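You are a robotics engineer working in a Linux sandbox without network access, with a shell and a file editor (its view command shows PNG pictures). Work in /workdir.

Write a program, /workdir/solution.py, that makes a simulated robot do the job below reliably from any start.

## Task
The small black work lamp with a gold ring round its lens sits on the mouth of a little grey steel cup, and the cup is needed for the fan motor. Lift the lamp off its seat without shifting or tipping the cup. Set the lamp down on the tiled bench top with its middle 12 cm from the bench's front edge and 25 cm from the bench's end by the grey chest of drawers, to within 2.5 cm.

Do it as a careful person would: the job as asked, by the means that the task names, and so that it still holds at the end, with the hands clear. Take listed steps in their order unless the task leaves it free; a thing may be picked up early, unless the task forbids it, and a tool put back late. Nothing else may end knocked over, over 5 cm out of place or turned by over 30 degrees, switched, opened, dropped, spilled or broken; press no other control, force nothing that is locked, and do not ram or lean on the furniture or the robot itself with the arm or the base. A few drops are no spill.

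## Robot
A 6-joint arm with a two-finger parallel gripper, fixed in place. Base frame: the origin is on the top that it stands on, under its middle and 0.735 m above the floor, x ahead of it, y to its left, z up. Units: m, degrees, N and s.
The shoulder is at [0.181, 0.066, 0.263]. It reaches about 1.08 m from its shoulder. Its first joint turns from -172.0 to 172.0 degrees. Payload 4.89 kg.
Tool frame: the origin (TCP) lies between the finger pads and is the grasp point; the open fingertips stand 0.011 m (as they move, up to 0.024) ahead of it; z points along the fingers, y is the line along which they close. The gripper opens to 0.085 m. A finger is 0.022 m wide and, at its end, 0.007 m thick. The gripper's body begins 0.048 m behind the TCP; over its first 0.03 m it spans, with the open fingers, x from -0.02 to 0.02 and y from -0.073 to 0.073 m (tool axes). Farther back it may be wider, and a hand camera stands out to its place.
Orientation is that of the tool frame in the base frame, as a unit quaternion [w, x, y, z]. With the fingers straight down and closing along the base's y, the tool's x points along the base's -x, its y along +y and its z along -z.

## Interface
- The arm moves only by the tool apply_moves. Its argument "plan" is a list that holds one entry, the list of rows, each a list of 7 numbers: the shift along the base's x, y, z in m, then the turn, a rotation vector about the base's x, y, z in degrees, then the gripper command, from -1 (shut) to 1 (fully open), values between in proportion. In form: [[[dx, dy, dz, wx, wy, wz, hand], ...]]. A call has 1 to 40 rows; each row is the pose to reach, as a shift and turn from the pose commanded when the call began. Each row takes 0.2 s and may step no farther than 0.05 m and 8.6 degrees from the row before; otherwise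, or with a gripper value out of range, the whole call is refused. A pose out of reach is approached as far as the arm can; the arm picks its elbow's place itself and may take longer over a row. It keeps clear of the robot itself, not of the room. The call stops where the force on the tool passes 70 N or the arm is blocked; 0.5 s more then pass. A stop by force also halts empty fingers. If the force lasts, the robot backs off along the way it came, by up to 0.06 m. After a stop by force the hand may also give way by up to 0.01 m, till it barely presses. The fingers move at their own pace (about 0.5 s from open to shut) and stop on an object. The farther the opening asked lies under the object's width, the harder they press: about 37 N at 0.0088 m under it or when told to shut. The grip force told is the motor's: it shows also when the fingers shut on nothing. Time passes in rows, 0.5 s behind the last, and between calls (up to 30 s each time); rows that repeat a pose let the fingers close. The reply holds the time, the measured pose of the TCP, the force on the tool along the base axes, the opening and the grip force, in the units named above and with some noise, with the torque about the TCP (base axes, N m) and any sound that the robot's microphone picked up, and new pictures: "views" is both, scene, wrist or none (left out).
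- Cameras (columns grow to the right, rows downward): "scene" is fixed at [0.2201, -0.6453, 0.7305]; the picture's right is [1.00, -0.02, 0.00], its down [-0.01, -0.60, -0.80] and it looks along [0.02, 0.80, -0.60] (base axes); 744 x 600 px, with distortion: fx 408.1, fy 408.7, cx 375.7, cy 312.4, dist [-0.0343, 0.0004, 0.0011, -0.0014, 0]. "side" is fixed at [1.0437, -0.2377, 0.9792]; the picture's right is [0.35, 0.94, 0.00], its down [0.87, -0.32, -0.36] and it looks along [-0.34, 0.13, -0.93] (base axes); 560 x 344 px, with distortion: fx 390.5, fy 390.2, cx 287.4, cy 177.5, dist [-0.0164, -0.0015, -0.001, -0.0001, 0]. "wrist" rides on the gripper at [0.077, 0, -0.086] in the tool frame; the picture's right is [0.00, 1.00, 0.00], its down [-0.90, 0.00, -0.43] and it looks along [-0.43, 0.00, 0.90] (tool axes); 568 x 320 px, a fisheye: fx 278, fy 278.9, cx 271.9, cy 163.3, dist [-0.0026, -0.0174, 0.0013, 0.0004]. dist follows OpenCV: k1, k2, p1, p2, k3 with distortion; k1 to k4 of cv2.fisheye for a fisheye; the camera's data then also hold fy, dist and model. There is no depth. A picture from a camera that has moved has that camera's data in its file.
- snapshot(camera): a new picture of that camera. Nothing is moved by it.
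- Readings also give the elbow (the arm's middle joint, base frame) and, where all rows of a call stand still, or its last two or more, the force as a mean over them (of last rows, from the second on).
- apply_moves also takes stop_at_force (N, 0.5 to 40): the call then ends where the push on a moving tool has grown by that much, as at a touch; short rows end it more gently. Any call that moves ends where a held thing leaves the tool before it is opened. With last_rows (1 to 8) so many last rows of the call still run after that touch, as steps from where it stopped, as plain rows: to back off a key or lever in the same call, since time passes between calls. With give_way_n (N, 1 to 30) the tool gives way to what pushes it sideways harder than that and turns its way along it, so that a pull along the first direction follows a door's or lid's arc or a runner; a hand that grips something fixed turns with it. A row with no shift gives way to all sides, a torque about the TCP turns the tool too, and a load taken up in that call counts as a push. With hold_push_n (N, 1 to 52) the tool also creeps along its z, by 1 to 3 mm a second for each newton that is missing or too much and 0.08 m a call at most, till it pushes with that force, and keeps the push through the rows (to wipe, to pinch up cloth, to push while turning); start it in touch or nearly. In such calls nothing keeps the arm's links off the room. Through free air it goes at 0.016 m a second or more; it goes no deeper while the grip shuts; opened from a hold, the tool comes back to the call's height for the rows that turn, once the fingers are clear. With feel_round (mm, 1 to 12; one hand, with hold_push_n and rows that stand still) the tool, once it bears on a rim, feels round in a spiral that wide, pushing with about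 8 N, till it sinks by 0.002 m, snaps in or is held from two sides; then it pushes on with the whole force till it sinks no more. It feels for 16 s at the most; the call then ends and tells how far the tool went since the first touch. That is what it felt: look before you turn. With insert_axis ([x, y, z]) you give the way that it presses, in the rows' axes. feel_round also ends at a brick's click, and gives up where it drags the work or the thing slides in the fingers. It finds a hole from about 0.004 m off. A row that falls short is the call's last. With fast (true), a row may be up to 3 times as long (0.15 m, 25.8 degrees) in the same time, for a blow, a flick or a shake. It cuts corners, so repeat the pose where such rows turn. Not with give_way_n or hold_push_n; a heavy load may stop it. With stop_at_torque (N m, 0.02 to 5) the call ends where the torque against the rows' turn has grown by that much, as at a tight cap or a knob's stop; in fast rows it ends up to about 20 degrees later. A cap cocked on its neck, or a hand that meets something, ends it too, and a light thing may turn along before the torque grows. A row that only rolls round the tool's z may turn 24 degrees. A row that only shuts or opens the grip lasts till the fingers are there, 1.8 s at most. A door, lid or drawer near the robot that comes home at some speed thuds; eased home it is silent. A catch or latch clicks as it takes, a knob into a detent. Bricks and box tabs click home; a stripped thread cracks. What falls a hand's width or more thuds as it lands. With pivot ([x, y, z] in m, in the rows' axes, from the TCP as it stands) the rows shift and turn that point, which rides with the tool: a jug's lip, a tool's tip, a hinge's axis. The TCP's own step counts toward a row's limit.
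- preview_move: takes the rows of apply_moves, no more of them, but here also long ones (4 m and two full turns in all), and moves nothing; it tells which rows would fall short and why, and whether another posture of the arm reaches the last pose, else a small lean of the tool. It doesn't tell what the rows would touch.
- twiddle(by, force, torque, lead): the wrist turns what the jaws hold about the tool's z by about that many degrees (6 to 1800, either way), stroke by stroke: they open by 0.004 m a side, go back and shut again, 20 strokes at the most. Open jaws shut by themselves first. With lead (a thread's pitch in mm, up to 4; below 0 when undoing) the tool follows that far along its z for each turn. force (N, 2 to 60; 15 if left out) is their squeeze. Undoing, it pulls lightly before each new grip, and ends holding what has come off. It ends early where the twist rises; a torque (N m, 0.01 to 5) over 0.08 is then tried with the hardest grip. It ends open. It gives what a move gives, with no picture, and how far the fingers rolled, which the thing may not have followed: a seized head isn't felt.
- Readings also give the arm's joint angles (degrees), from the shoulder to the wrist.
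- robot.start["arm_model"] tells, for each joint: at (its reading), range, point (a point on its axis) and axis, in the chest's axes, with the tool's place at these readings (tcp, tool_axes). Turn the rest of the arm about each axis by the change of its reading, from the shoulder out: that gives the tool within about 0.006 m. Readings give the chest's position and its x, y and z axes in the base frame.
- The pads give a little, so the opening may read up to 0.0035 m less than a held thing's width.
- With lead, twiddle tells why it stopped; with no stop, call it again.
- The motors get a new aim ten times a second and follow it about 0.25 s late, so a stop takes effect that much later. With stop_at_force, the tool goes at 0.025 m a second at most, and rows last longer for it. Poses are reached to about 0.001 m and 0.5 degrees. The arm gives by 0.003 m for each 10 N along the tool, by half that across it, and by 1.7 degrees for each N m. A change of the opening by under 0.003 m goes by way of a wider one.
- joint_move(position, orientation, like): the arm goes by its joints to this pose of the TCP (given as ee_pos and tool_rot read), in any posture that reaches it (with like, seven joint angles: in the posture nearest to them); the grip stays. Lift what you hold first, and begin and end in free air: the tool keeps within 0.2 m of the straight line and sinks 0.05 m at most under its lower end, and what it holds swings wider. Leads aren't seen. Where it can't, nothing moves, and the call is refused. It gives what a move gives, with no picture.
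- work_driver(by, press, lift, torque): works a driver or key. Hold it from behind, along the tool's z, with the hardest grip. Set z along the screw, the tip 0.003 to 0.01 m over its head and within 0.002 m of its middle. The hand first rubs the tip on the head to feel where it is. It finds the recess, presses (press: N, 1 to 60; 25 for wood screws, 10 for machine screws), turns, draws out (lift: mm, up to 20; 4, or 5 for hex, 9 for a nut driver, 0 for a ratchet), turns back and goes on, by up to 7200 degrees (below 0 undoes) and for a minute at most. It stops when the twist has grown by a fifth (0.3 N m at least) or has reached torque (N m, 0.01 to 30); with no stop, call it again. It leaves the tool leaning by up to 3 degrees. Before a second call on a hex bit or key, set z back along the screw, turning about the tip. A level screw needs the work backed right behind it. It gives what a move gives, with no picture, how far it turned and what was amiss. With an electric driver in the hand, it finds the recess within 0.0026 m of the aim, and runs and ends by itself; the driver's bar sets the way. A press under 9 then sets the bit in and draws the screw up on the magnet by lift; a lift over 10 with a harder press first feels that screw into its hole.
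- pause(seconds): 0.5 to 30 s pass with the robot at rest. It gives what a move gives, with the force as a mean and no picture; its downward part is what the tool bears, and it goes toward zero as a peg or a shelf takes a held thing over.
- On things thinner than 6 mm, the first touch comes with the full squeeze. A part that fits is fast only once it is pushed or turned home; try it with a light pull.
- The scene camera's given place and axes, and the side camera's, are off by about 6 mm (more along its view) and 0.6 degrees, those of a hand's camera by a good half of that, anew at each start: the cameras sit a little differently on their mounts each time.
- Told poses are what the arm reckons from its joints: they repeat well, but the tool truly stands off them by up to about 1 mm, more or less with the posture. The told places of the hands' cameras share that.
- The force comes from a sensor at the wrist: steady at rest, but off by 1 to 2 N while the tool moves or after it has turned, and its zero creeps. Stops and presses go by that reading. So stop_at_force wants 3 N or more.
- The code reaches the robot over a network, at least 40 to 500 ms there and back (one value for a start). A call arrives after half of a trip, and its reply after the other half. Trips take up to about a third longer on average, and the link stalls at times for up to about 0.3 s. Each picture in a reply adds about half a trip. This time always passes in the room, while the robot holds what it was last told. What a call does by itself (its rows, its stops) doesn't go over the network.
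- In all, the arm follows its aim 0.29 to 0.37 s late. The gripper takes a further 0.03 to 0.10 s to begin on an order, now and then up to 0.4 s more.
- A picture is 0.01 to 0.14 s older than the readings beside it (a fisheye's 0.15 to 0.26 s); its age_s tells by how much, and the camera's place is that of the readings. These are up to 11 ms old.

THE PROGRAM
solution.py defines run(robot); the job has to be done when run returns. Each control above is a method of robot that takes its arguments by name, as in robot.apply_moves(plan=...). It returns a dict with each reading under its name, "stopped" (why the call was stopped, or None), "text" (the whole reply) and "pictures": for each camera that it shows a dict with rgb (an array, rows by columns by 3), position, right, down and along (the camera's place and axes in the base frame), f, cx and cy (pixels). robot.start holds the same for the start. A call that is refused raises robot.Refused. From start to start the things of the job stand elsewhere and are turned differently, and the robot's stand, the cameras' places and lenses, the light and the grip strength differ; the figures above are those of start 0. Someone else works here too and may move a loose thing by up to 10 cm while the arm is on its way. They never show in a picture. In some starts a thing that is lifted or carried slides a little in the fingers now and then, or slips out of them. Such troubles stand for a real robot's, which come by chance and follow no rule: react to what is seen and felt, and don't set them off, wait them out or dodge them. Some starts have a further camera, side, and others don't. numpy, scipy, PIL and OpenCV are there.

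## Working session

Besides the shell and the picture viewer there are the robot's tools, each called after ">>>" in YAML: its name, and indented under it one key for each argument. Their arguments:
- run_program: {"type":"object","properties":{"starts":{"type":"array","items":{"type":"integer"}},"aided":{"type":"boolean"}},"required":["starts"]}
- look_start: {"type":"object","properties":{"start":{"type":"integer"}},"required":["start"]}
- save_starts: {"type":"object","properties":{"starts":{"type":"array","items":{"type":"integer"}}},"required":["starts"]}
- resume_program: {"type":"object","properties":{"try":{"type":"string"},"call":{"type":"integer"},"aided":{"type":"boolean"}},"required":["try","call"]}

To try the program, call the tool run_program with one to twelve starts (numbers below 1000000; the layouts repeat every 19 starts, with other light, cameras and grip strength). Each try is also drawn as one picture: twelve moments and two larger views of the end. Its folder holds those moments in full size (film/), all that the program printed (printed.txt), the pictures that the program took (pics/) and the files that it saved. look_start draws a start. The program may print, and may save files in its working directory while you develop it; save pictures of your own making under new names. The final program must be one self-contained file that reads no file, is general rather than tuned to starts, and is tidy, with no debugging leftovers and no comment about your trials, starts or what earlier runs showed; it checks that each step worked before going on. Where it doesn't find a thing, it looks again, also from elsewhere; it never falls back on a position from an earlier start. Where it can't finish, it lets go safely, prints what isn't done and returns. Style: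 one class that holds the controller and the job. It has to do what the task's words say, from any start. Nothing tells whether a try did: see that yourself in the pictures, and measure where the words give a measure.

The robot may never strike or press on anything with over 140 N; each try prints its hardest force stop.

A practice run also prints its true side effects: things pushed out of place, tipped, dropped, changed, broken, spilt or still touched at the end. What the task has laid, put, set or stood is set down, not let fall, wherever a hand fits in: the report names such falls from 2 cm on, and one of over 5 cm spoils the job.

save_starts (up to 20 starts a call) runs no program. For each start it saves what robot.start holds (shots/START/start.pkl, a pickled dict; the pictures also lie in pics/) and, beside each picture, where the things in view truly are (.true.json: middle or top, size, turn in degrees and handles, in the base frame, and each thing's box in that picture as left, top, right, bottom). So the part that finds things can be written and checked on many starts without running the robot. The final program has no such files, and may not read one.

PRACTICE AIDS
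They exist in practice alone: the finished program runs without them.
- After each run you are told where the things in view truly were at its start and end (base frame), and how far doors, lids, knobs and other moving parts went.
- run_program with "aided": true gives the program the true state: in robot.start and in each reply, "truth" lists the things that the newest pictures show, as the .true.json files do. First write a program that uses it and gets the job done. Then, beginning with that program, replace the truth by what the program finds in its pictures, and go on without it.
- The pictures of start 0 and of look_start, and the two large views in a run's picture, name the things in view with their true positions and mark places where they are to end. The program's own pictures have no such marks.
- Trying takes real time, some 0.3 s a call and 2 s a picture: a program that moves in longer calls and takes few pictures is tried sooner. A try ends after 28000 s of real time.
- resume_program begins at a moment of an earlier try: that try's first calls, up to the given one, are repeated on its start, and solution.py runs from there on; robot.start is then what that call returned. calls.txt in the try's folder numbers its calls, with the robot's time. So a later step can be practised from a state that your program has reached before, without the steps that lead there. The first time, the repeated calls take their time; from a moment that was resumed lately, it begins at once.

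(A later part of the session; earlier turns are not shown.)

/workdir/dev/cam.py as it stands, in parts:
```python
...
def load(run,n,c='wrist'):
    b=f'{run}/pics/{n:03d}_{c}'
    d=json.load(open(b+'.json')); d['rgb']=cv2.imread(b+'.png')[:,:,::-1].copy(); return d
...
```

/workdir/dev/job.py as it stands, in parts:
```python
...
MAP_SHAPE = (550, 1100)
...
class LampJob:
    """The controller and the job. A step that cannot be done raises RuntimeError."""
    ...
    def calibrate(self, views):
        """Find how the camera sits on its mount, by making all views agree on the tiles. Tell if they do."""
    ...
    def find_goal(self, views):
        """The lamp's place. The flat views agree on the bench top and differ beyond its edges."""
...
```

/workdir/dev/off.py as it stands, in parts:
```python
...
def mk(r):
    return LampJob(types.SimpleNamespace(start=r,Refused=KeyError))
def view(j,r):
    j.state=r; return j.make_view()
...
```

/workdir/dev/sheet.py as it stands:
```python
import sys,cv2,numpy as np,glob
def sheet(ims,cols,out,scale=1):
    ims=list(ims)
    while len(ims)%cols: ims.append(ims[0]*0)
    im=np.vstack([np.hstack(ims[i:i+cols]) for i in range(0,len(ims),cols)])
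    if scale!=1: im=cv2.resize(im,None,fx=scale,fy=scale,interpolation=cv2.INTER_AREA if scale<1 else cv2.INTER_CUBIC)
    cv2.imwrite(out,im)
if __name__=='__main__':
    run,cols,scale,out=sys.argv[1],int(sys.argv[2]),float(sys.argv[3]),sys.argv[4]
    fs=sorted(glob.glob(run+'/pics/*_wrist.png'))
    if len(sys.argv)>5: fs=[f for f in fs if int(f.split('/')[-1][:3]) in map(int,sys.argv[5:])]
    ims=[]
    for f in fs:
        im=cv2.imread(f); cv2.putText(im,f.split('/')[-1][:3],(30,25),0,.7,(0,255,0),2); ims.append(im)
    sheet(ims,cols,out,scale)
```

View /workdir/view/a.jpg

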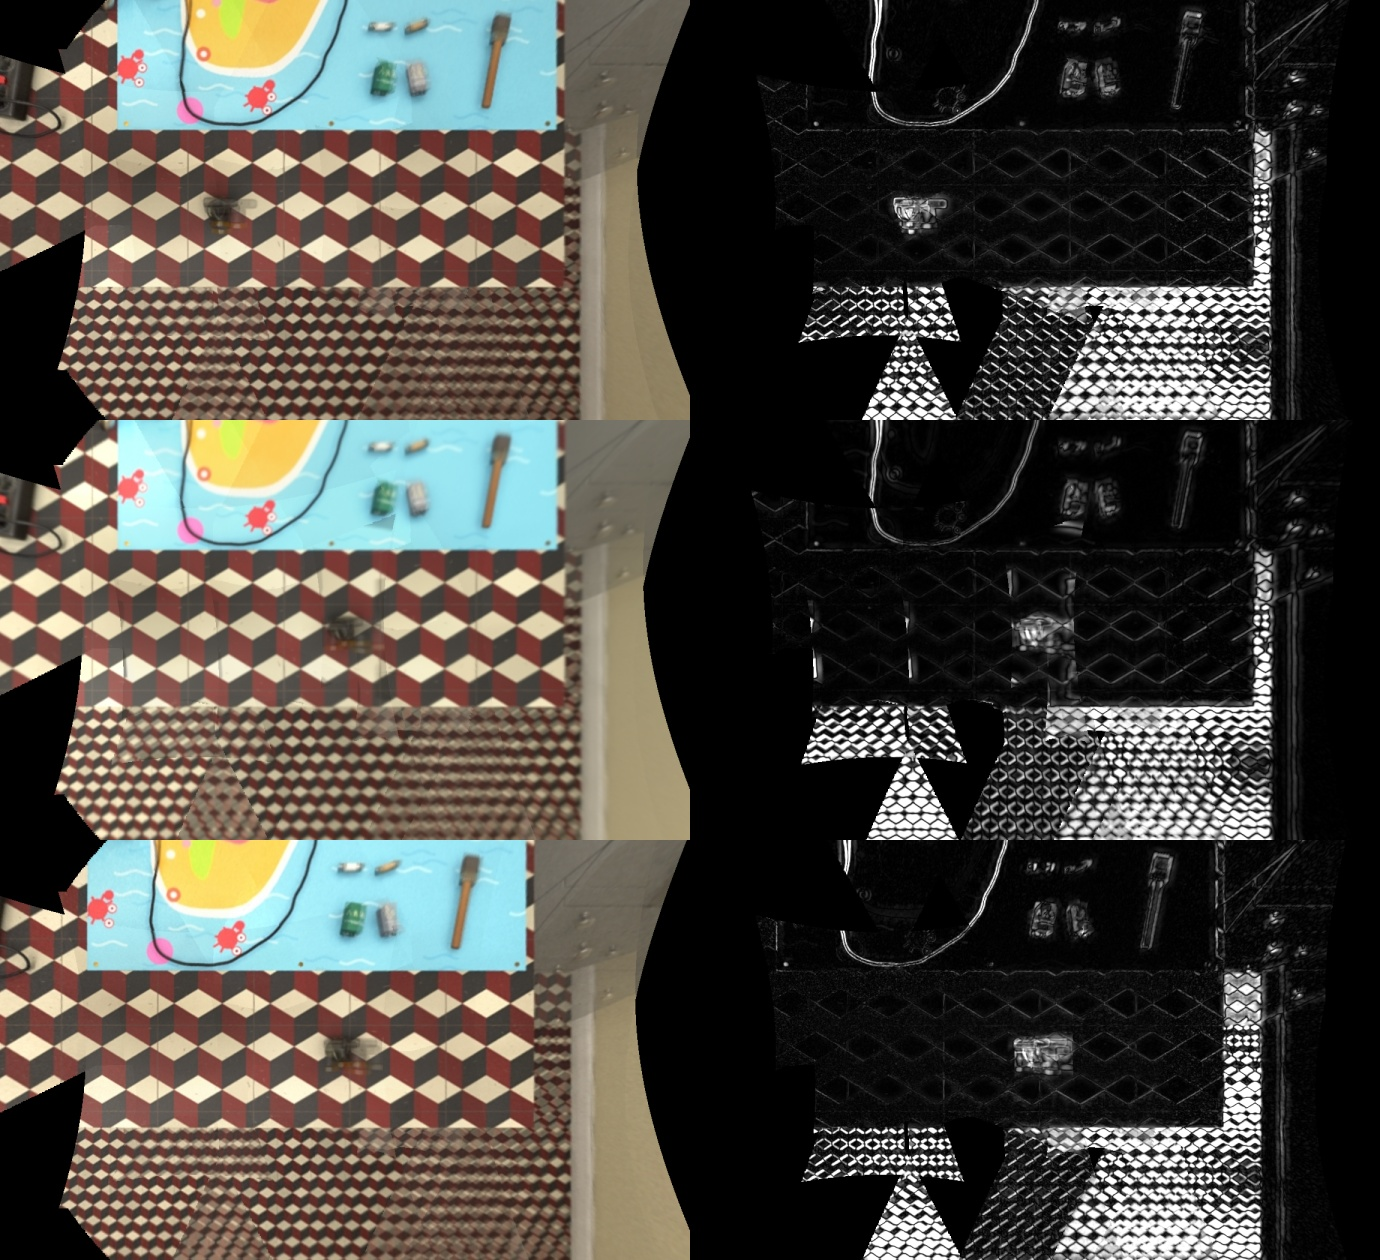

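```bash
cd /workdir && ls -la . dev && cat dev/job.py
```

```text
.:
total 36
drwxr-xr-x  8 agent agent 4096 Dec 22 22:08 .
drwxr-xr-x 22 root  root  4096 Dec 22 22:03 ..
drwxr-xr-x  2 agent agent 4096 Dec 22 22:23 dev
drwxr-xr-x  2 agent agent 4096 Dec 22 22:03 pics
drwxr-xr-x 29 agent agent 4096 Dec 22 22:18 runs
drwxr-xr-x 21 agent agent 4096 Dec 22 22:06 shots
-rw-r--r--  1 agent agent 3139 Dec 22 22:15 solution.py
drwxr-xr-x  3 agent agent 4096 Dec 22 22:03 start0
drwxr-xr-x  2 agent agent 4096 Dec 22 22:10 view

dev:
total 168
drwxr-xr-x 2 agent agent  4096 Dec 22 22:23 .
drwxr-xr-x 8 agent agent  4096 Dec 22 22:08 ..
-rw-r--r-- 1 agent agent  3139 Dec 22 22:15 aided.py
-rw-r--r-- 1 agent agent   844 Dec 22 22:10 cam.py
-rw-r--r-- 1 agent agent 21931 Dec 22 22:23 job.py
-rw-r--r-- 1 agent agent  1319 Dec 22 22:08 kin.py
-rw-r--r-- 1 agent agent   196 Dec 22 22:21 mount_005_start0.pkl
-rw-r--r-- 1 agent agent   196 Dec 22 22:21 mount_005_start1.pkl
-rw-r--r-- 1 agent agent   196 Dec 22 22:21 mount_005_start10.pkl
-rw-r--r-- 1 agent agent   196 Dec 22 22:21 mount_005_start12.pkl
-rw-r--r-- 1 agent agent   196 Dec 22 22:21 mount_005_start14.pkl
-rw-r--r-- 1 agent agent   196 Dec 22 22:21 mount_005_start16.pkl
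-rw-r--r-- 1 agent agent   196 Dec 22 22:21 mount_005_start18.pkl
-rw-r--r-- 1 agent agent   196 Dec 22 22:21 mount_005_start2.pkl
-rw-r--r-- 1 agent agent   196 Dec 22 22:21 mount_005_start3.pkl
-rw-r--r-- 1 agent agent   196 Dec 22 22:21 mount_005_start4.pkl
-rw-r--r-- 1 agent agent   196 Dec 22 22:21 mount_005_start5.pkl
-rw-r--r-- 1 agent agent   196 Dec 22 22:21 mount_005_start9.pkl
-rw-r--r-- 1 agent agent   196 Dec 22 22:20 mount_006_start11.pkl
-rw-r--r-- 1 agent agent   196 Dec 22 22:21 mount_006_start13.pkl
-rw-r--r-- 1 agent agent   196 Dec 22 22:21 mount_006_start15.pkl
-rw-r--r-- 1 agent agent   196 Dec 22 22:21 mount_006_start17.pkl
-rw-r--r-- 1 agent agent   196 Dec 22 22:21 mount_006_start19.pkl
-rw-r--r-- 1 agent agent   196 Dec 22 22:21 mount_006_start20.pkl
-rw-r--r-- 1 agent agent   196 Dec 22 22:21 mount_006_start29.pkl
-rw-r--r-- 1 agent agent   196 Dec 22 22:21 mount_006_start31.pkl
-rw-r--r-- 1 agent agent   196 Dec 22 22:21 mount_006_start37.pkl
-rw-r--r-- 1 agent agent   196 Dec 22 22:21 mount_006_start6.pkl
-rw-r--r-- 1 agent agent   196 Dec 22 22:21 mount_006_start7.pkl
-rw-r--r-- 1 agent agent   196 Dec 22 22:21 mount_006_start8.pkl
-rw-r--r-- 1 agent agent   930 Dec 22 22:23 off.py
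-rw-r--r-- 1 agent agent   766 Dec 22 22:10 sheet.py
-rw-r--r-- 1 agent agent  1021 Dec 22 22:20 t1.py
-rw-r--r-- 1 agent agent  1320 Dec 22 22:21 t2.py
-rw-r--r-- 1 agent agent  1017 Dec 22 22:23 t3.py
-rw-r--r-- 1 agent agent  5420 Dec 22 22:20 v1.py
"""Lift the work lamp off its steel cup and set it down at a measured place on the bench.

Everything is measured with the wrist camera. A hand pose is (x, y, z, heading, lean): the TCP, the
compass direction in which the fingers lean, and their lean from straight down, with the camera on
the upper side. The pose of a thing is (middle, rotation). The bench top is the plane z = 0.
"""
import itertools

import cv2
import numpy as np
from scipy.optimize import least_squares
from scipy.spatial.transform import Rotation

# The task's measures.
FROM_FRONT = 0.12
FROM_END = 0.25
TOLERANCE = 0.025

# Shapes are convex parts stacked along y. The lamp's y runs from its lens to its back, x along its case.
CIRCLE = np.array([(np.cos(a), 0, np.sin(a)) for a in np.radians(range(0, 360, 10))])
BARREL, RING, LENS, CUP = (np.vstack([CIRCLE * radius + [0, y, 0] for y in ends]) for radius, *ends in (
    (0.0135, -0.013, 0.0075), (0.015, -0.020, -0.013), (0.012, -0.0205, -0.020), (0.0195, -0.011, 0.011)))
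CASE_MIDDLE = np.array([0, 0.014, 0])
CASE = np.array([CASE_MIDDLE + corner * ([0.020, 0.0035, 0.012] + 0.003 * bulge / np.linalg.norm(bulge))
                 for corner in np.array(list(itertools.product((-1, 1), repeat=3)))
                 for bulge in np.array(list(itertools.product((0, 1), repeat=3)))[1:]])
LAMP = (CASE, BARREL, RING, LENS)
LAMP_LENGTH = 0.041
LAMP_WIDTH = 0.046
CUP_HEIGHT = 0.022
# How the lamp can rest: its turns about its own y and x, and the height of its middle.
RESTS = ((0, 0, CUP_HEIGHT + 0.015), (0, 0, 0.015), (0, -90, CUP_HEIGHT + 0.0205), (0, -90, 0.0205),
         (0, 90, 0.0205), (90, 15, 0.020))

# The hand.
FULL_OPENING = 0.085
FINGERTIP = 0.022
FINGER_HALF_WIDTH = 0.011
FINGER_GAP = 0.012
TIP_CLEARANCE = 0.004
CARRY_CLEARANCE = 0.015
CUP_CLEARANCE = 0.065
HOVER = 0.045
MOST_SLIDE = 0.007
TOUCH_FORCE = 4.0
UP = np.array([0, 0, 1.0, 0, 0])
TURNING_PLACE = (0.72, 0.0, 0.20)

# Hand poses from which the camera overlooks the bench within the arm's reach.
SURVEY = ((0.66, 0.0, 0.20, 180, 0), (0.72, 0.0, 0.20, 90, 18), (0.72, -0.02, 0.20, 3, 36),
          (0.88, -0.04, 0.17, 3, 36), (1.04, 0.03, 0.27, 5, 45), (1.07, -0.08, 0.21, 0, 45))
SECOND_SURVEY = ((1.07, 0.05, 0.15, 8, 42), (0.96, -0.07, 0.14, 20, 52), (0.90, 0.06, 0.15, 30, 25),
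                 (0.78, -0.05, 0.14, 10, 52), (0.70, 0.05, 0.15, 40, 20), (0.56, 0.0, 0.18, 10, 25))

# The grid on which pictures are laid flat onto the bench top: rows along y, columns along x.
MAP_CORNER = np.array([0.40, -0.30])
MAP_SHAPE = (550, 1100)
MAP_STEP = 0.001

GOOD_LIKENESS = 0.5
MOST_ATTEMPTS = 8


class LampJob:
    """The controller and the job. A step that cannot be done raises RuntimeError."""

    def __init__(self, robot):
        self.robot = robot
        self.state = robot.start
        self.aim = self.hand_pose()
        self.opening = FULL_OPENING
        self.mount = np.zeros(6)
        self.views = []
        self.goal = None
        self.lean = None
        self.cup = None
        self.seat = None
        self.held = None
        self.held_width = None

    # ---------------------------------------------------------------- the job

    def run(self):
        try:
            self.measure_bench()
            self.move_lamp()
            self.check_cup()
        except (RuntimeError, self.robot.Refused) as trouble:
            print(f"Not done: {trouble}.")
        try:
            self.withdraw()
        except (RuntimeError, self.robot.Refused) as trouble:
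            print(f"The hand is not clear: {trouble}.")

    def measure_bench(self):
        """Find the goal from the bench's edges, and the least lean of the hand that reaches it."""
        for poses in (SURVEY, SECOND_SURVEY):
            for pose in poses:
                self.look_from(pose)
            if self.calibrate(self.views):
                self.goal = self.find_goal(self.views)
            if self.goal is not None:
                break
        else:
            raise RuntimeError("the bench's edges were not found, so the lamp is still on the cup")
        for self.lean in (36, 42, 48):
            if self.can_reach([np.array([*self.goal, 0.025, 3, self.lean])]):
                return
        raise RuntimeError("the lamp's place is out of reach, so it is still on the cup")

    def move_lamp(self):
        """Take the lamp from wherever it is seen to the goal, till it is seen to stand there."""
        lamp = self.find_lamp()
        self.cup = self.find_cup(lamp)
        for _ in range(MOST_ATTEMPTS):
            seated = self.support_height(lamp[0]) > 0 and self.seat is None
            if self.pick_up(lamp):
                self.carry()
            self.let_go()
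            lamp = self.find_lamp()
            if seated and self.seat is None and self.underside(lamp) > CUP_HEIGHT / 2:
                self.cup = self.find_cup(lamp)
            miss = np.linalg.norm(lamp[0][:2] - self.goal)
            if miss < 0.7 * TOLERANCE and self.underside(lamp) < CUP_HEIGHT / 3:
                print(f"The lamp stands on the bench, {1000 * miss:.0f} mm from its place.")
                return
        raise RuntimeError("the lamp could not be brought to its place")

    # ---------------------------------------------------------------- moving

    def hand_pose(self):
        """The measured hand pose, its heading unwound so that it tells the wrist's turn."""
        across = self.tool_rotation().apply([0, 1, 0])
        heading = np.degrees(np.arctan2(across[0], -across[1]))
        joints = self.state["joint angles"]
        heading += 360 * round((joints[0] + 180 - joints[-1] - heading) / 360)
        lean = np.degrees(np.arcsin(self.tool_rotation().apply([1, 0, 0])[2]))
        return np.array([*self.state["ee_pos"], heading, lean])

    def tool_rotation(self):
        return Rotation.from_quat(np.roll(self.state["tool_rot"], -1))

    # ---------------------------------------------------------------- the camera

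    def make_view(self):
        """The newest wrist picture, with its colour classes, its gradients and the part clear of the hand."""
        view = dict(self.state["pictures"]["wrist"])
        view["axes"] = np.array([view["right"], view["down"], view["along"]], float)
        rgb = cv2.GaussianBlur(np.asarray(view["rgb"], np.float32), (0, 0), 0.7)
        view["shade"] = np.log(rgb + 20)
        view["slopes"] = [cv2.Sobel(view["shade"], -1, dx, 1 - dx, scale=1 / 8) for dx in (1, 0)]

        hue, saturation, value = cv2.split(cv2.cvtColor(rgb / 255, cv2.COLOR_RGB2HSV))
        gold = (hue > 18) & (hue < 62) & (saturation > 0.62) & (value > 0.18)
        bridged = cv2.morphologyEx(gold.astype(np.uint8), cv2.MORPH_CLOSE, np.ones((19, 19), np.uint8))
        view["gold"] = gold | ((bridged > 0) & (value > 0.8))
        view["black"] = (value < 0.65) & (saturation * value < 0.04 + 0.25 * value)

        rows, cols = np.indices(value.shape)
        view["free"] = (np.hypot(cols - view["cx"], rows - view["cy"]) < view["f"]).astype(np.uint8)
        half = self.state["gripper_width"] / 2
        tip = np.interp(2 * half, [0.04, 0.065, FULL_OPENING], [FINGERTIP, 0.018, 0.011])
        finger = np.array([(x, y, tip) for x in (-0.012, 0.012) for y in (half, half + 0.012)]
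                          + [(x, y, -0.05) for x in (-0.02, 0.02) for y in (half, 0.08)])
        for side in (-1, 1):
            self.hide(view, self.tool_rotation().apply(finger * [1, side, 1]) + self.state["ee_pos"])
        view["free"][-12:] = 0
        return view

    def hide(self, view, points):
        """Leave out of a view what lies behind the convex body with these corners."""
        cv2.fillConvexPoly(view["free"], cv2.convexHull(np.rint(self.project(view, points)).astype(np.int32)), 0)

    def camera(self, view):
        """The camera's place and axes (as rows), corrected for how it sits on its mount."""
        turn = cv2.Rodrigues(self.mount[3:])[0]
        return view["position"] + self.mount[:3] @ view["axes"], turn @ view["axes"]

    @staticmethod
    def bend(view, angle):
        """The fisheye's law: a ray's distance from the picture's middle, in focal lengths."""
        return angle * np.polyval([*view["dist"][::-1], 1.0], angle ** 2)

    def project(self, view, points):
        place, axes = self.camera(view)
        local = (points - place) @ axes.T
        radius = np.hypot(local[..., 0], local[..., 1]) + 1e-12
        scale = self.bend(view, np.arctan2(radius, local[..., 2])) / radius
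        return local[..., :2] * scale[..., None] * [view["f"], view["fy"]] + [view["cx"], view["cy"]]

    def locate(self, view, pixels, height):
        """Where the rays through these pixels come down to the given height."""
        place, axes = self.camera(view)
        flat = (np.asarray(pixels) - [view["cx"], view["cy"]]) / [view["f"], view["fy"]]
        radius = np.linalg.norm(flat, axis=-1, keepdims=True) + 1e-12
        angles = np.linspace(0, 1.5, 300)
        angle = np.interp(radius, self.bend(view, angles), angles)
        rays = np.concatenate([flat / radius * np.sin(angle), np.cos(angle)], -1) @ axes
        return place + rays * (height - place[2]) / np.minimum(rays[..., 2:], -1e-6)

    # ---------------------------------------------------------------- seeing the bench

    def bench_map(self, view):
        """A view laid flat onto the bench top, and which cells of it were seen."""
        rows, cols = np.indices(MAP_SHAPE)
        points = np.dstack([cols * MAP_STEP + MAP_CORNER[0], rows * MAP_STEP + MAP_CORNER[1], 0 * rows])
        pixels = self.project(view, points).astype(np.float32)
        free = cv2.erode(view["free"], np.ones((21, 21), np.uint8))
        return (cv2.remap(view["shade"], pixels, None, cv2.INTER_LINEAR, borderMode=cv2.BORDER_REPLICATE),
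                cv2.remap(free, pixels, None, cv2.INTER_NEAREST) > 0)

    @staticmethod
    def match_tiles(first, second, reach):
        """Tile corners straight ahead of the robot, each with its place in both of two bench maps."""
        (image, seen), (other, other_seen) = first, second
        half, wide = 14, 14 + reach
        both = cv2.erode((seen & other_seen).astype(np.uint8), np.ones((2 * wide + 1,) * 2, np.uint8), borderValue=0)
        both[np.abs(np.arange(MAP_SHAPE[0]) * MAP_STEP + MAP_CORNER[1]) > 0.11] = 0
        corners = cv2.goodFeaturesToTrack(image[..., 1], 40, 0.1, 20, mask=both, blockSize=9)
        pairs = []
        for col, row in [] if corners is None else corners.reshape(-1, 2).astype(int):
            score = cv2.matchTemplate(other[row - wide:row + wide + 1, col - wide:col + wide + 1],
                                      image[row - half:row + half + 1, col - half:col + half + 1],
                                      cv2.TM_CCOEFF_NORMED)
            _, best, _, (u, v) = cv2.minMaxLoc(score)
            if best > 0.9 and 0 < u < 2 * reach and 0 < v < 2 * reach:
                before, after = score[[v, v - 1], [u - 1, u]], score[[v, v + 1], [u + 1, u]]
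                shift = np.array([u, v]) - reach + (after - before) / (2 * (2 * best - before - after) + 1e-9)
                pairs.append([(col, row), (col, row) + shift])
        return np.pad(np.reshape(pairs, (-1, 2, 2)) * MAP_STEP + MAP_CORNER, ((0, 0), (0, 0), (0, 1)))

    def calibrate(self, views):
        """Find how the camera sits on its mount, by making all views agree on the tiles. Tell if they do."""
        def misfit(mount, matches):
            self.mount = mount
            gaps = np.vstack([self.locate(*one, 0.0) - self.locate(*other, 0.0) for one, other in matches])
            return np.concatenate([gaps[:, :2].ravel() / 0.001, mount / np.repeat([0.005, 0.007], 3)])

        for reach in (24, 4):
            maps = [self.bench_map(view) for view in views]
            matches = []
            for pair in itertools.combinations(range(len(views)), 2):
                points = self.match_tiles(maps[pair[0]], maps[pair[1]], reach)
                matches.append([(views[k], self.project(views[k], points[:, n])) for n, k in enumerate(pair)])
            for loss in ("soft_l1", "cauchy"):
                fit = least_squares(misfit, self.mount, loss=loss, x_scale=0.005, args=(matches,))
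                self.mount = fit.x
        return len(fit.fun) > 100 and np.median(np.abs(fit.fun)) < 0.8

    def find_goal(self, views):
        """The lamp's place. The flat views agree on the bench top and differ beyond its edges."""
        total, count = np.zeros(MAP_SHAPE), np.zeros(MAP_SHAPE)
        for (one, seen), (other, other_seen) in itertools.combinations(map(self.bench_map, views), 2):
            both = (seen & other_seen).astype(np.float32)
            gap = (one - other)[..., 1] * both
            lighting = cv2.blur(gap, (41, 41)) / (cv2.blur(both, (41, 41)) + 1e-6)
            total += np.minimum(np.abs(gap - lighting), 0.6) * both
            count += both
        rows, cols = np.nonzero(count)
        points = np.column_stack([cols, rows]) * MAP_STEP + MAP_CORNER
        unlike = total[rows, cols] / count[rows, cols]

        directions = [np.array([np.sin(a), -np.cos(a)]) for a in np.radians(np.arange(-8, 8.1, 0.25))]
        forward = max(directions, key=lambda direction: self.find_edge(points @ direction, unlike)[0])
        front_rise, front = self.find_edge(points @ forward, unlike)
        along = np.array([-forward[1], forward[0]])
        strip = np.abs(front - points @ forward - FROM_FRONT) < FROM_FRONT - 0.01
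        end_rise, end = self.find_edge(points[strip] @ along, unlike[strip])
        if min(front_rise, end_rise) < 0.13:
            return None
        return (front - FROM_FRONT) * forward + (end - FROM_END) * along

    @staticmethod
    def find_edge(distances, unlike):
        """The steepest rise of the views' disagreement with distance, and where it lies."""
        band, cells = 10, np.rint((distances - distances.min()) / MAP_STEP).astype(int)
        total, count = (np.convolve(np.bincount(cells, weights), np.ones(band), "valid") for weights in (unlike, None))
        mean = total / np.maximum(count, 1)
        rise = (mean[band:] - mean[:-band]) * (np.minimum(count[band:], count[:-band]) > 100 * band)
        return rise.max(), distances.min() + (rise.argmax() + band - 0.5) * MAP_STEP

    # ---------------------------------------------------------------- seeing the lamp and the cup

    def silhouettes(self, view, shape, pose):
        """For each part of a shape, farthest first: the part and its outline's corners in space and in pixels."""
        middle, rotation = pose
        eye = rotation.apply(self.camera(view)[0] - middle, inverse=True)[1]
        for part in sorted(shape, key=lambda part: -max(part[:, 1].min() - eye, eye - part[:, 1].max())):
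            points = rotation.apply(part) + middle
            pixels = self.project(view, points).astype(np.float32)
            hull = cv2.convexHull(pixels, returnPoints=False).ravel()
            yield part, points[hull], pixels[hull]

    def outline(self, view, shape, pose):
        """Points along a shape's visible edges, with the edges' normals in the picture."""
        free, points, normals = view["free"].copy(), [], []
        for _, corners, pixels in reversed(list(self.silhouettes(view, shape, pose))):
            sides = np.roll(pixels, -1, 0) - pixels
            lengths = np.linalg.norm(sides, axis=1) + 1e-6
            marks = np.interp(np.arange(0, lengths.sum() - 1, 2.0), np.r_[0, lengths.cumsum()], range(len(sides) + 1))
            side, part = marks.astype(int), marks[:, None] % 1
            spots = corners[side] * (1 - part) + np.roll(corners, -1, 0)[side] * part
            cols, rows = np.rint(pixels[side] + sides[side] * part).astype(int).T
            shown = (cols > 2) & (rows > 2) & (cols < free.shape[1] - 3) & (rows < free.shape[0] - 3)
            shown[shown] = free[rows[shown], cols[shown]] > 0
            points.append(spots[shown])
            normals.append((sides[:, ::-1] * [1, -1] / lengths[:, None])[side[shown]])
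            cv2.fillConvexPoly(free, np.rint(pixels).astype(np.int32), 0)
        return np.vstack(points), np.vstack(normals)

    @staticmethod
    def edge_strength(view, pixels, normals, offsets):
        """How sharply the picture changes across an outline, at offsets along its normals."""
        normals = normals[:, None]
        spots = (pixels[:, None] + offsets[:, None] * normals).astype(np.float32)
        by_col, by_row = (cv2.remap(slope, spots, None, cv2.INTER_LINEAR) for slope in view["slopes"])
        across = np.linalg.norm(by_col * normals[..., :1] + by_row * normals[..., 1:], axis=-1)
        along = np.linalg.norm(by_col * normals[..., 1:] - by_row * normals[..., :1], axis=-1)
        return np.maximum(across - along, 0)

    def fit(self, views, shape, pose, shift=(0.01, 0.01, 0.01), turn=(3, 3, 15)):
        """Draw a shape's outline onto the views' edges. Shift and turn say how unsure the given pose is."""
        freedom, change = np.concatenate([shift, np.radians(turn)]), np.zeros(6)
        middle, rotation = pose
        for blur in (4, 3, 3, 2, 2, 1.5, 1.5, 1.2, 1.2, 1.2):
            offsets = np.linspace(-3 * blur, 3 * blur, 37)
            equations, targets = [np.diag(1 / freedom)], [-change / freedom]
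            for view in views:
                points, normals = self.outline(view, shape, (middle, rotation))
                if len(points) < 10:
                    continue
                pixels = self.project(view, points)
                pull = self.edge_strength(view, pixels, normals, offsets) ** 2 * np.exp(-0.5 * (offsets / blur) ** 2)
                trust = 0.4 * np.sqrt(pull.max(1) / (pull.max(1) + 0.05 ** 2))
                nudges = [*np.eye(3), *(np.cross(axis, points - middle) for axis in np.eye(3))]
                rates = [((self.project(view, points + 1e-5 * nudge) - pixels) * normals).sum(1) for nudge in nudges]
                equations.append(np.transpose(rates) / 1e-5 * trust[:, None])
                targets.append(pull @ offsets / (pull.sum(1) + 1e-9) * trust)
            change += np.linalg.lstsq(np.vstack(equations), np.concatenate(targets), rcond=None)[0]
            middle, rotation = pose[0] + change[:3], Rotation.from_rotvec(change[3:]) * pose[1]
        return middle, rotation

    def edge_share(self, view, shape, pose):
        """How much of a shape's outline lies on edges of the picture, from 0 to 1."""
        points, normals = self.outline(view, shape, pose)
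        if len(points) < 10:
            return 0.0
        strength = self.edge_strength(view, self.project(view, points), normals, np.array([-0.7, 0, 0.7]))
        return np.minimum(strength.max(1) / 0.08, 1).mean()

    def paint(self, view, lamp):
        """The part of a view round the lamp, and where in it the lamp would show gold and black."""
        parts = list(self.silhouettes(view, LAMP, lamp))
        pixels, size = np.vstack([part[2] for part in parts]), np.array(view["free"].shape[::-1])
        low = np.clip(pixels.min(0) - 8, 0, size - 1).astype(int)
        high = np.clip(pixels.max(0) + 8, low + 1, size).astype(int)
        window = np.s_[low[1]:high[1], low[0]:high[0]]
        canvas = np.zeros(high[::-1] - low[::-1], np.uint8)
        for part, _, corners in parts:
            colour = 1 if part is RING else 0 if part is LENS else 2
            cv2.fillConvexPoly(canvas, np.rint(corners - low).astype(np.int32), colour)
        canvas *= view["free"][window]
        return window, canvas == 1, canvas == 2

    def colour_share(self, view, lamp):
        """How well a view's gold and black suit this pose of the lamp, from 0 to 1."""
        window, ring, body = self.paint(view, lamp)
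        gold = view["gold"][window] & (view["free"][window] > 0)
        if ring.sum() < 15 or body.sum() < 60:
            return 0.0
        return 2 * (gold & ring).sum() / (gold.sum() + ring.sum()) * view["black"][window][body].mean()

    def likeness(self, view, lamp):
        return self.colour_share(view, lamp) * self.edge_share(view, LAMP, lamp)

    def poses_for_ring(self, view, pixel, rest):
        """The lamp in one way of resting, turned every way, with its ring showing at this pixel."""
        *turns, height = rest
        spot = self.locate(view, pixel, height)
        for yaw in range(0, 360, 12):
            rotation = Rotation.from_euler("yxz", [*turns, yaw], degrees=True)
            middle = spot - rotation.apply(RING.mean(0)) * [1, 1, 0]
            (rows, cols), ring, _ = self.paint(view, (middle, rotation))
            if ring.any():
                shown = np.argwhere(ring).mean(0)[::-1] + [cols.start, rows.start]
                yield middle + spot - self.locate(view, shown, height), rotation

    def spot_lamp(self, view):
        """The lamp's pose from one view, found by its gold ring, or None."""
        _, _, stats, centres = cv2.connectedComponentsWithStats(view["gold"] * view["free"])
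        found = []
        for area, pixel in zip(stats[1:, cv2.CC_STAT_AREA], centres[1:]):
            distance = np.linalg.norm(self.locate(view, pixel, CUP_HEIGHT) - view["position"])
            if distance > 0.55 or not 0.007 < np.sqrt(area) * distance / view["f"] < 0.03:
                continue
            for rest in RESTS:
                guesses = [(self.colour_share(view, pose), pose) for pose in self.poses_for_ring(view, pixel, rest)]
                guesses.sort(key=lambda guess: -guess[0])
                found += [self.fit([view], LAMP, pose, shift=(0.01, 0.01, 0.002))
                          for share, pose in guesses[:2] if share > 0.35]
        best = max(found, key=lambda pose: self.likeness(view, pose), default=None)
        return best if best is not None and self.likeness(view, best) > GOOD_LIKENESS else None

    @staticmethod
    def underside(lamp):
        return lamp[0][2] + lamp[1].apply(np.vstack(LAMP))[:, 2].min()
```

```bash
cd /workdir && cat dev/aided.py && cat dev/off.py && cat dev/t3.py && cat dev/kin.py && ls runs
```

```text
import numpy as np, pickle, json
from scipy.spatial.transform import Rotation as Rot
def tool(head,tilt):
    return Rot.from_euler('z',head,degrees=True)*Rot.from_euler('y',-tilt,degrees=True)*Rot.from_euler('x',180,degrees=True)
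class J:
    def __init__(s,robot):
        s.r=robot; s.last=robot.start; s.head=180.; s.tilt=0.; s.hand=1; s.log=[]; s.txt=[]
    def T(s,n='small work lamp'):
        t=[t for t in s.last['truth'] if t['name']==n]
        return t[0] if t else None
    def rep(s,tag):
        l=s.T(); c=s.T('steel motor cap')
        s.txt.append((tag,s.last['clock'],s.last['ee_pos'],s.last['joint angles'][-1],s.last['stopped'],s.last.get('mean force'),s.last['gripper_width'],s.last['grip_force'],'L',l['centre'],l['yaw'],l['tilt'],'C',c and c['centre'],[ (k,v) for k,v in s.last.items() if 'sound' in k or 'heard' in k]))
        if 'wrist' in s.last['pictures']: s.log.append((tag,s.last))
    def go(s,tag,p,head,tilt,views='wrist',step=.04,**kw):
        p0=np.array(s.last['ee_pos']); w,x,y,z=s.last['tool_rot']; R0=Rot.from_quat([x,y,z,w]); p=np.array(p,float)
        n=int(max(1,np.ceil(np.linalg.norm(p-p0)/step),np.ceil(np.hypot(head-s.head,tilt-s.tilt)/6)))
        rows=[]
        for k in list(range(1,n+1))+[n,n]:
            a=k/n; R=tool(s.head+a*(head-s.head),s.tilt+a*(tilt-s.tilt))
            rows.append([*(a*(p-p0)),*(R*R0.inv()).as_rotvec(degrees=True),s.hand])
        rows=[[float(v) for v in r] for r in rows]
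        s.last=s.r.apply_moves(plan=[rows],views=views,**kw); s.head=head; s.tilt=tilt
        s.rep(tag)
    def grip(s,tag,ws,views='none'):
        rows=[[0,0,0,0,0,0,w/.0425-1] for w in ws]; s.hand=rows[-1][-1]
        s.last=s.r.apply_moves(plan=[rows],views=views); s.rep(tag)
def run(robot):
    j=J(robot); j.rep('start')
    for p,h,t in [((.66,0,.2),180,0),((.72,0,.2),90,18),((.72,-.02,.2),3,36),((.88,-.02,.2),3,36),((1.02,.03,.22),3,45),((1.07,-.08,.17),0,45)]:
        j.go('s',p,h,t)
    for d in ((-.07,0,.06),(0,0,.045)):
        L=np.array(j.T()['centre']); yaw=j.T()['yaw']+.5
        G=L+[-.005,0,.0125]
        j.go('hover',G+d,yaw,36)
    j.txt.append(robot.preview_move(plan=[[[0,0,.01,0,0,0,1]]])['text'])
    j.txt.append([k for k in robot.preview_move(plan=[[[0,0,.01,0,0,0,1]]])])
    j.txt.append(robot.preview_move(plan=[[[0,0,.01,0,0,-a,1] for a in range(1,16)]])['text'])
    j.grip('pre',[.065,.065])
    j.go('down',G,yaw,36,step=.01,stop_at_force=6)
    j.grip('close',[.056,.050,.046,.042,.038,.030,.030],'wrist')
    j.go('lift',G+[0,0,.015],yaw,36,step=.004)
    bx=j.T('tiled bench top')['top'][0]
    Q=np.array([bx+.74-.005,-.01,G[2]]); d=np.linalg.norm(Q-G); z=.015
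    if d>.12:
        M=G+(Q-G)*.08/d
        j.go('off',M+[0,0,.015],yaw,36,step=.02)
        z=-.007
        j.go('low',M+[0,0,z],yaw,36,step=.005,stop_at_force=4)
    j.go('carry',Q+[0,0,z],0,36,step=.02)
    j.go('touch',Q+[0,0,-.028],0,36,step=.0015,stop_at_force=4,views='none')
    j.grip('open',[.04,.046,.055,.07,.07])
    j.go('up',Q+[-.03,0,.07],0,36,step=.015)
    pickle.dump(j.log,open('log.pkl','wb'))
    open('log.txt','w').write('\n'.join(map(str,j.txt)))
import pickle,glob,time,sys,types
import job
from job import *
from sheet import sheet
np.set_printoptions(precision=1,suppress=True,linewidth=220)
def mk(r):
    return LampJob(types.SimpleNamespace(start=r,Refused=KeyError))
def view(j,r):
    j.state=r; return j.make_view()
def eul(p): return p[1].as_euler('yxz',degrees=True)
def draw(j,v,items,c=None,half=70,S=4):
    c=np.rint(j.project(v,items[0][1][0] if c is None else c)).astype(int)
    im=np.pad(v['rgb'][:,:,::-1],((200,200),(200,200),(0,0)))[c[1]+200-half:c[1]+200+half,c[0]+200-half:c[0]+200+half]
    if im.shape[:2]!=(2*half,2*half): return np.zeros((2*half*S,2*half*S,3),np.uint8)
    im=cv2.resize((255*(im/255.)**.7).astype(np.uint8),None,fx=S,fy=S,interpolation=cv2.INTER_CUBIC)
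    for sh,p in items:
        for q in j.project(v,j.outline(v,sh,p)[0]):
            cv2.circle(im,tuple(np.rint((q-c+half+.5)*S-.5).astype(int)),1,(0,255,0),-1)
    return im
from off import *
job.GOOD_LIKENESS=0.1
ims=[]
for f in sorted(glob.glob('../runs/006_*/log.pkl')):
    log=pickle.load(open(f,'rb')); j=mk(log[0][1]); t=time.time()
    vs=[view(j,r) for tag,r in log if tag=='s']
    ok=j.calibrate(vs); g=j.find_goal(vs); L=np.array(log[0][1]['truth'][0]['centre'])
    print(f.split('/')[2],ok,'goal',g*1000,round(time.time()-t,1),end=' ')
    hv=[view(j,r) for tag,r in log if tag=='hover']
    for v in vs+hv:
        p=j.spot_lamp(v)
        print('-' if p is None else f'{j.likeness(v,p):.2f}/{np.linalg.norm(p[0]-L)*1000:.0f}/{eul(p)[2]:.0f}',end=' ')
    p=j.fit(hv,LAMP,p); print('\n    two',(p[0]-L)*1000,eul(p),end=' ')
    ims+=[draw(j,v,[(LAMP,p)]) for v in hv]
    for tag,r in log:
        if tag in('down','close'):
            v=view(j,r); q=j.fit([v],LAMP,p); print(tag,(q[0]-r['ee_pos'])*1000,eul(q),f'{j.likeness(v,q):.2f}',end=' ')
    print(round(j.hand_pose()[3],1),round(time.time()-t,1))
    ims.append(draw(j,v,[(LAMP,q)]))
sheet(ims[:6],3,'../view/a.jpg')
import pickle, numpy as np
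from scipy.spatial.transform import Rotation as Rot
from scipy.optimize import least_squares
d=pickle.load(open('/workdir/shots/0/start.pkl','rb'))
M=d['arm_model']; chest=np.array(d['chest position'])
def fk(q):
    R=np.eye(3);t=np.zeros(3)
    for qi,a,p,ax in zip(q,M['at'],M['point'],M['axis']):
        Ri=Rot.from_rotvec(np.radians(qi-a)*np.array(ax)).as_matrix(); p=np.array(p)
        t=t+R@(p-Ri@p); R=R@Ri
    return R@np.array(M['tcp'])+t+chest, R@np.array(M['tool_axes']).T
def tool(head,tilt):
    return (Rot.from_euler('z',head,degrees=True)*Rot.from_euler('y',-tilt,degrees=True)*Rot.from_euler('x',180,degrees=True)).as_matrix()
def ik(p,R,q0):
    def f(q):
        pp,RR=fk(q); return np.r_[(pp-p)*1000,Rot.from_matrix(RR@R.T).as_rotvec()*300]
    r=least_squares(f,q0); return r.x,np.linalg.norm(r.fun)
if __name__=='__main__':
    for s in (1,5):
        e=pickle.load(open(f'/workdir/shots/{s}/start.pkl','rb')); print(fk(e['joint angles'])[0],e['ee_pos'])
    np.set_printoptions(precision=1,suppress=True)
    for p in [(1.09,-.01,.018),(1.09,-.01,.06),(0.68,0,.04),(.87,.066,.04),(1.02,0,.04)]:
      for head in (0,15,30):
        for tilt in (30,35,40,45,50):
            q,e=ik(np.array(p),tool(head,tilt),[-8,50,0,60,80,90,170]); print(p,head,tilt,q,round(e,1))
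002_start10
003_start17
004_start0
005_start0
005_start1
005_start10
005_start12
005_start14
005_start16
005_start18
005_start2
005_start3
005_start4
005_start5
005_start9
006_start11
006_start13
006_start15
006_start17
006_start19
006_start20
006_start29
006_start31
006_start37
006_start6
006_start7
006_start8
```

```bash
cd /workdir/dev && cat sheet.py && cat > t4.py <<'E'
from off import *
orig=LampJob.find_edge
for f in sorted(glob.glob('../runs/006_*/log.pkl')):
    log=pickle.load(open(f,'rb')); j=mk(log[0][1]); t=time.time()
    vs=[view(j,r) for tag,r in log if tag=='s']
    rec=[]
    def fe(d,u):
        r=orig(d,u); rec.append(r); return r
    j.find_edge=fe
    ok=j.calibrate(vs); g=j.find_goal(vs)
    print(f.split('/')[2],ok,g if g is None else g*1000,[('%.3f %.4f'%r) for r in rec[-2:]], j.mount*1000)
    if '37' in f:
        ims=[v['rgb'][:,:,::-1].copy() for v in vs]
        sheet(ims,3,'../view/a.jpg')
E
python3 t4.py
```

```text
import sys,cv2,numpy as np,glob
def sheet(ims,cols,out,scale=1):
    ims=list(ims)
    while len(ims)%cols: ims.append(ims[0]*0)
    im=np.vstack([np.hstack(ims[i:i+cols]) for i in range(0,len(ims),cols)])
    if scale!=1: im=cv2.resize(im,None,fx=scale,fy=scale,interpolation=cv2.INTER_AREA if scale<1 else cv2.INTER_CUBIC)
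    cv2.imwrite(out,im)
if __name__=='__main__':
    run,cols,scale,out=sys.argv[1],int(sys.argv[2]),float(sys.argv[3]),sys.argv[4]
    fs=sorted(glob.glob(run+'/pics/*_wrist.png'))
    if len(sys.argv)>5: fs=[f for f in fs if int(f.split('/')[-1][:3]) in map(int,sys.argv[5:])]
    ims=[]
    for f in fs:
        im=cv2.imread(f); cv2.putText(im,f.split('/')[-1][:3],(30,25),0,.7,(0,255,0),2); ims.append(im)
    sheet(ims,cols,out,scale)
006_start11 True [1088.5   -8.5] ['0.193 0.1285', '0.304 1.3385'] [ 0.1 -0.3 -0.5  3.7  1.  -2.1]
006_start13 True [1088.9   -8.7] ['0.213 0.1335', '0.287 1.3389'] [ 3.9  1.8 -9.6 -6.4  4.7  5.8]
006_start15 True [1039.5   -9.5] ['0.193 0.1295', '0.280 1.2895'] [ 1.1 -2.1  1.9  6.6 -2.   3.6]
006_start17 True [1089.    -9.8] ['0.180 0.1251', '0.285 1.3390'] [-3.3 -1.5 -5.   0.1 -2.5  7. ]
006_start19 True [1089.5   -8.5] ['0.198 0.1285', '0.305 1.3395'] [1.2 1.  1.3 1.1 2.1 5.3]
006_start20 True [1092.    -9.8] ['0.179 0.1251', '0.275 1.3420'] [-0.7  0.2  8.7  0.1 -0.6 -4.3]
006_start29 True [990.  -10.2] ['0.142 0.1345', '0.268 1.2399'] [-0.4 -2.  -0.7  2.1  2.3 -1.7]
006_start31 True [1090.    -9.8] ['0.199 0.1251', '0.303 1.3400'] [-4.  -1.   0.1  6.2 -2.5 -3.3]
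006_start37 True None ['0.186 0.1988', '0.064 1.0746'] [ 0.7  3.6  3.9  2.2 -0.3  1.1]
006_start6 True [1091.    -9.8] ['0.195 0.1251', '0.289 1.3410'] [-0.9 -2.7  2.8  0.9 -1.2 -0.4]
006_start7 True None ['0.175 0.1709', '0.070 1.0737'] [ 1.2  2.6  7.1  7.  -1.1 -2.2]
006_start8 True [1088.9   -8.7] ['0.222 0.1335', '0.290 1.3389'] [ 3.7  3.8 -4.7 -1.6  2.8  1.7]
```

View /workdir/view/a.jpg

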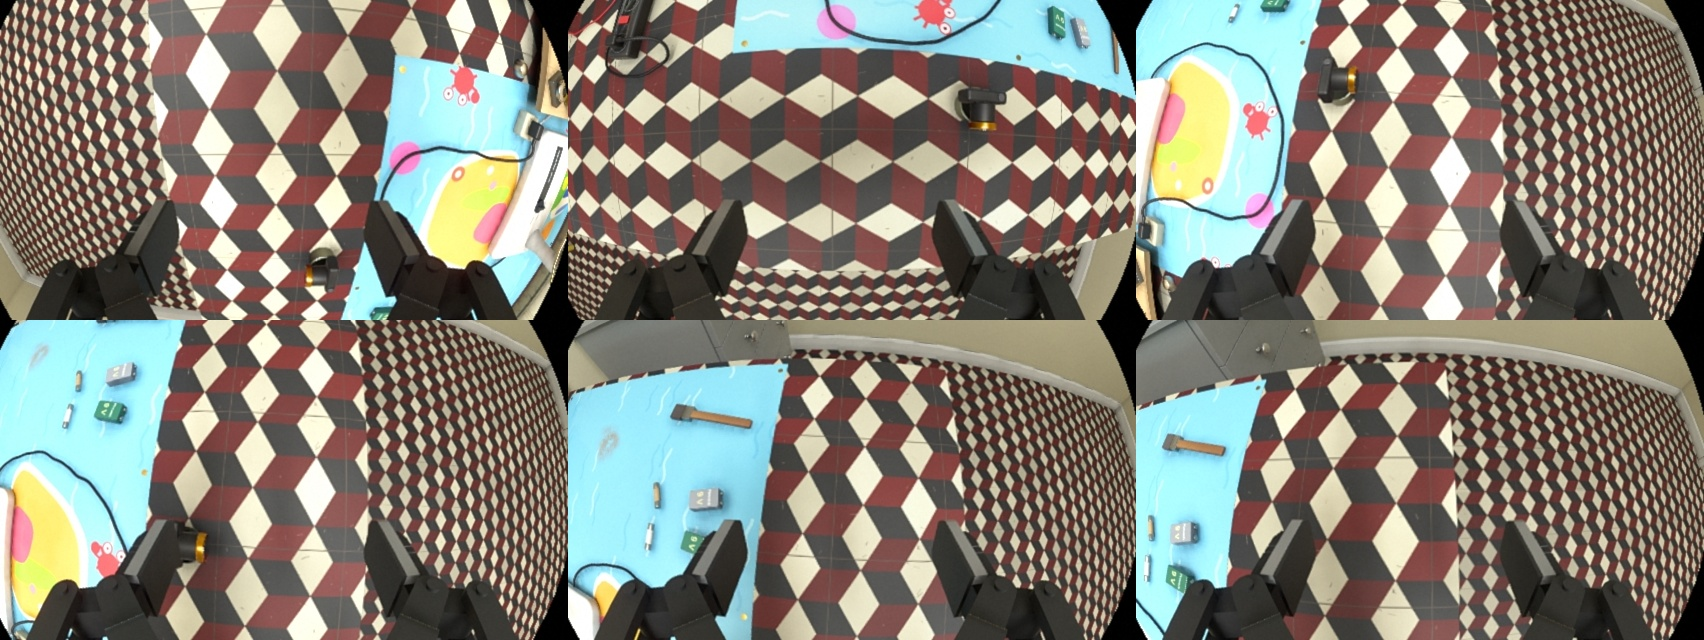

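```bash
cd /workdir/dev && cat > t5.py <<'E'
from off import *
ims=[]
for s in (37,7,29,11):
    log=pickle.load(open(f'../runs/006_start{s}/log.pkl','rb')); j=mk(log[0][1]); t=time.time()
    views=[view(j,r) for tag,r in log if tag=='s']
    j.calibrate(views)
    total, count = np.zeros(MAP_SHAPE), np.zeros(MAP_SHAPE)
    for (one, seen), (other, other_seen) in itertools.combinations(map(j.bench_map, views), 2):
        both = (seen & other_seen).astype(np.float32)
        gap = (one - other)[..., 1] * both
        lighting = cv2.blur(gap, (41, 41)) / (cv2.blur(both, (41, 41)) + 1e-6)
        total += np.minimum(np.abs(gap - lighting), 0.6) * both
        count += both
    u=total/np.maximum(count,1)
    im=cv2.cvtColor((u/0.6*255).astype(np.uint8),cv2.COLOR_GRAY2BGR); im[count==0]=(120,0,0)
    ims.append(im[::-1])
sheet(ims,2,'../view/a.jpg',0.7)
E
python3 t5.py
```

```text
(no output)
```

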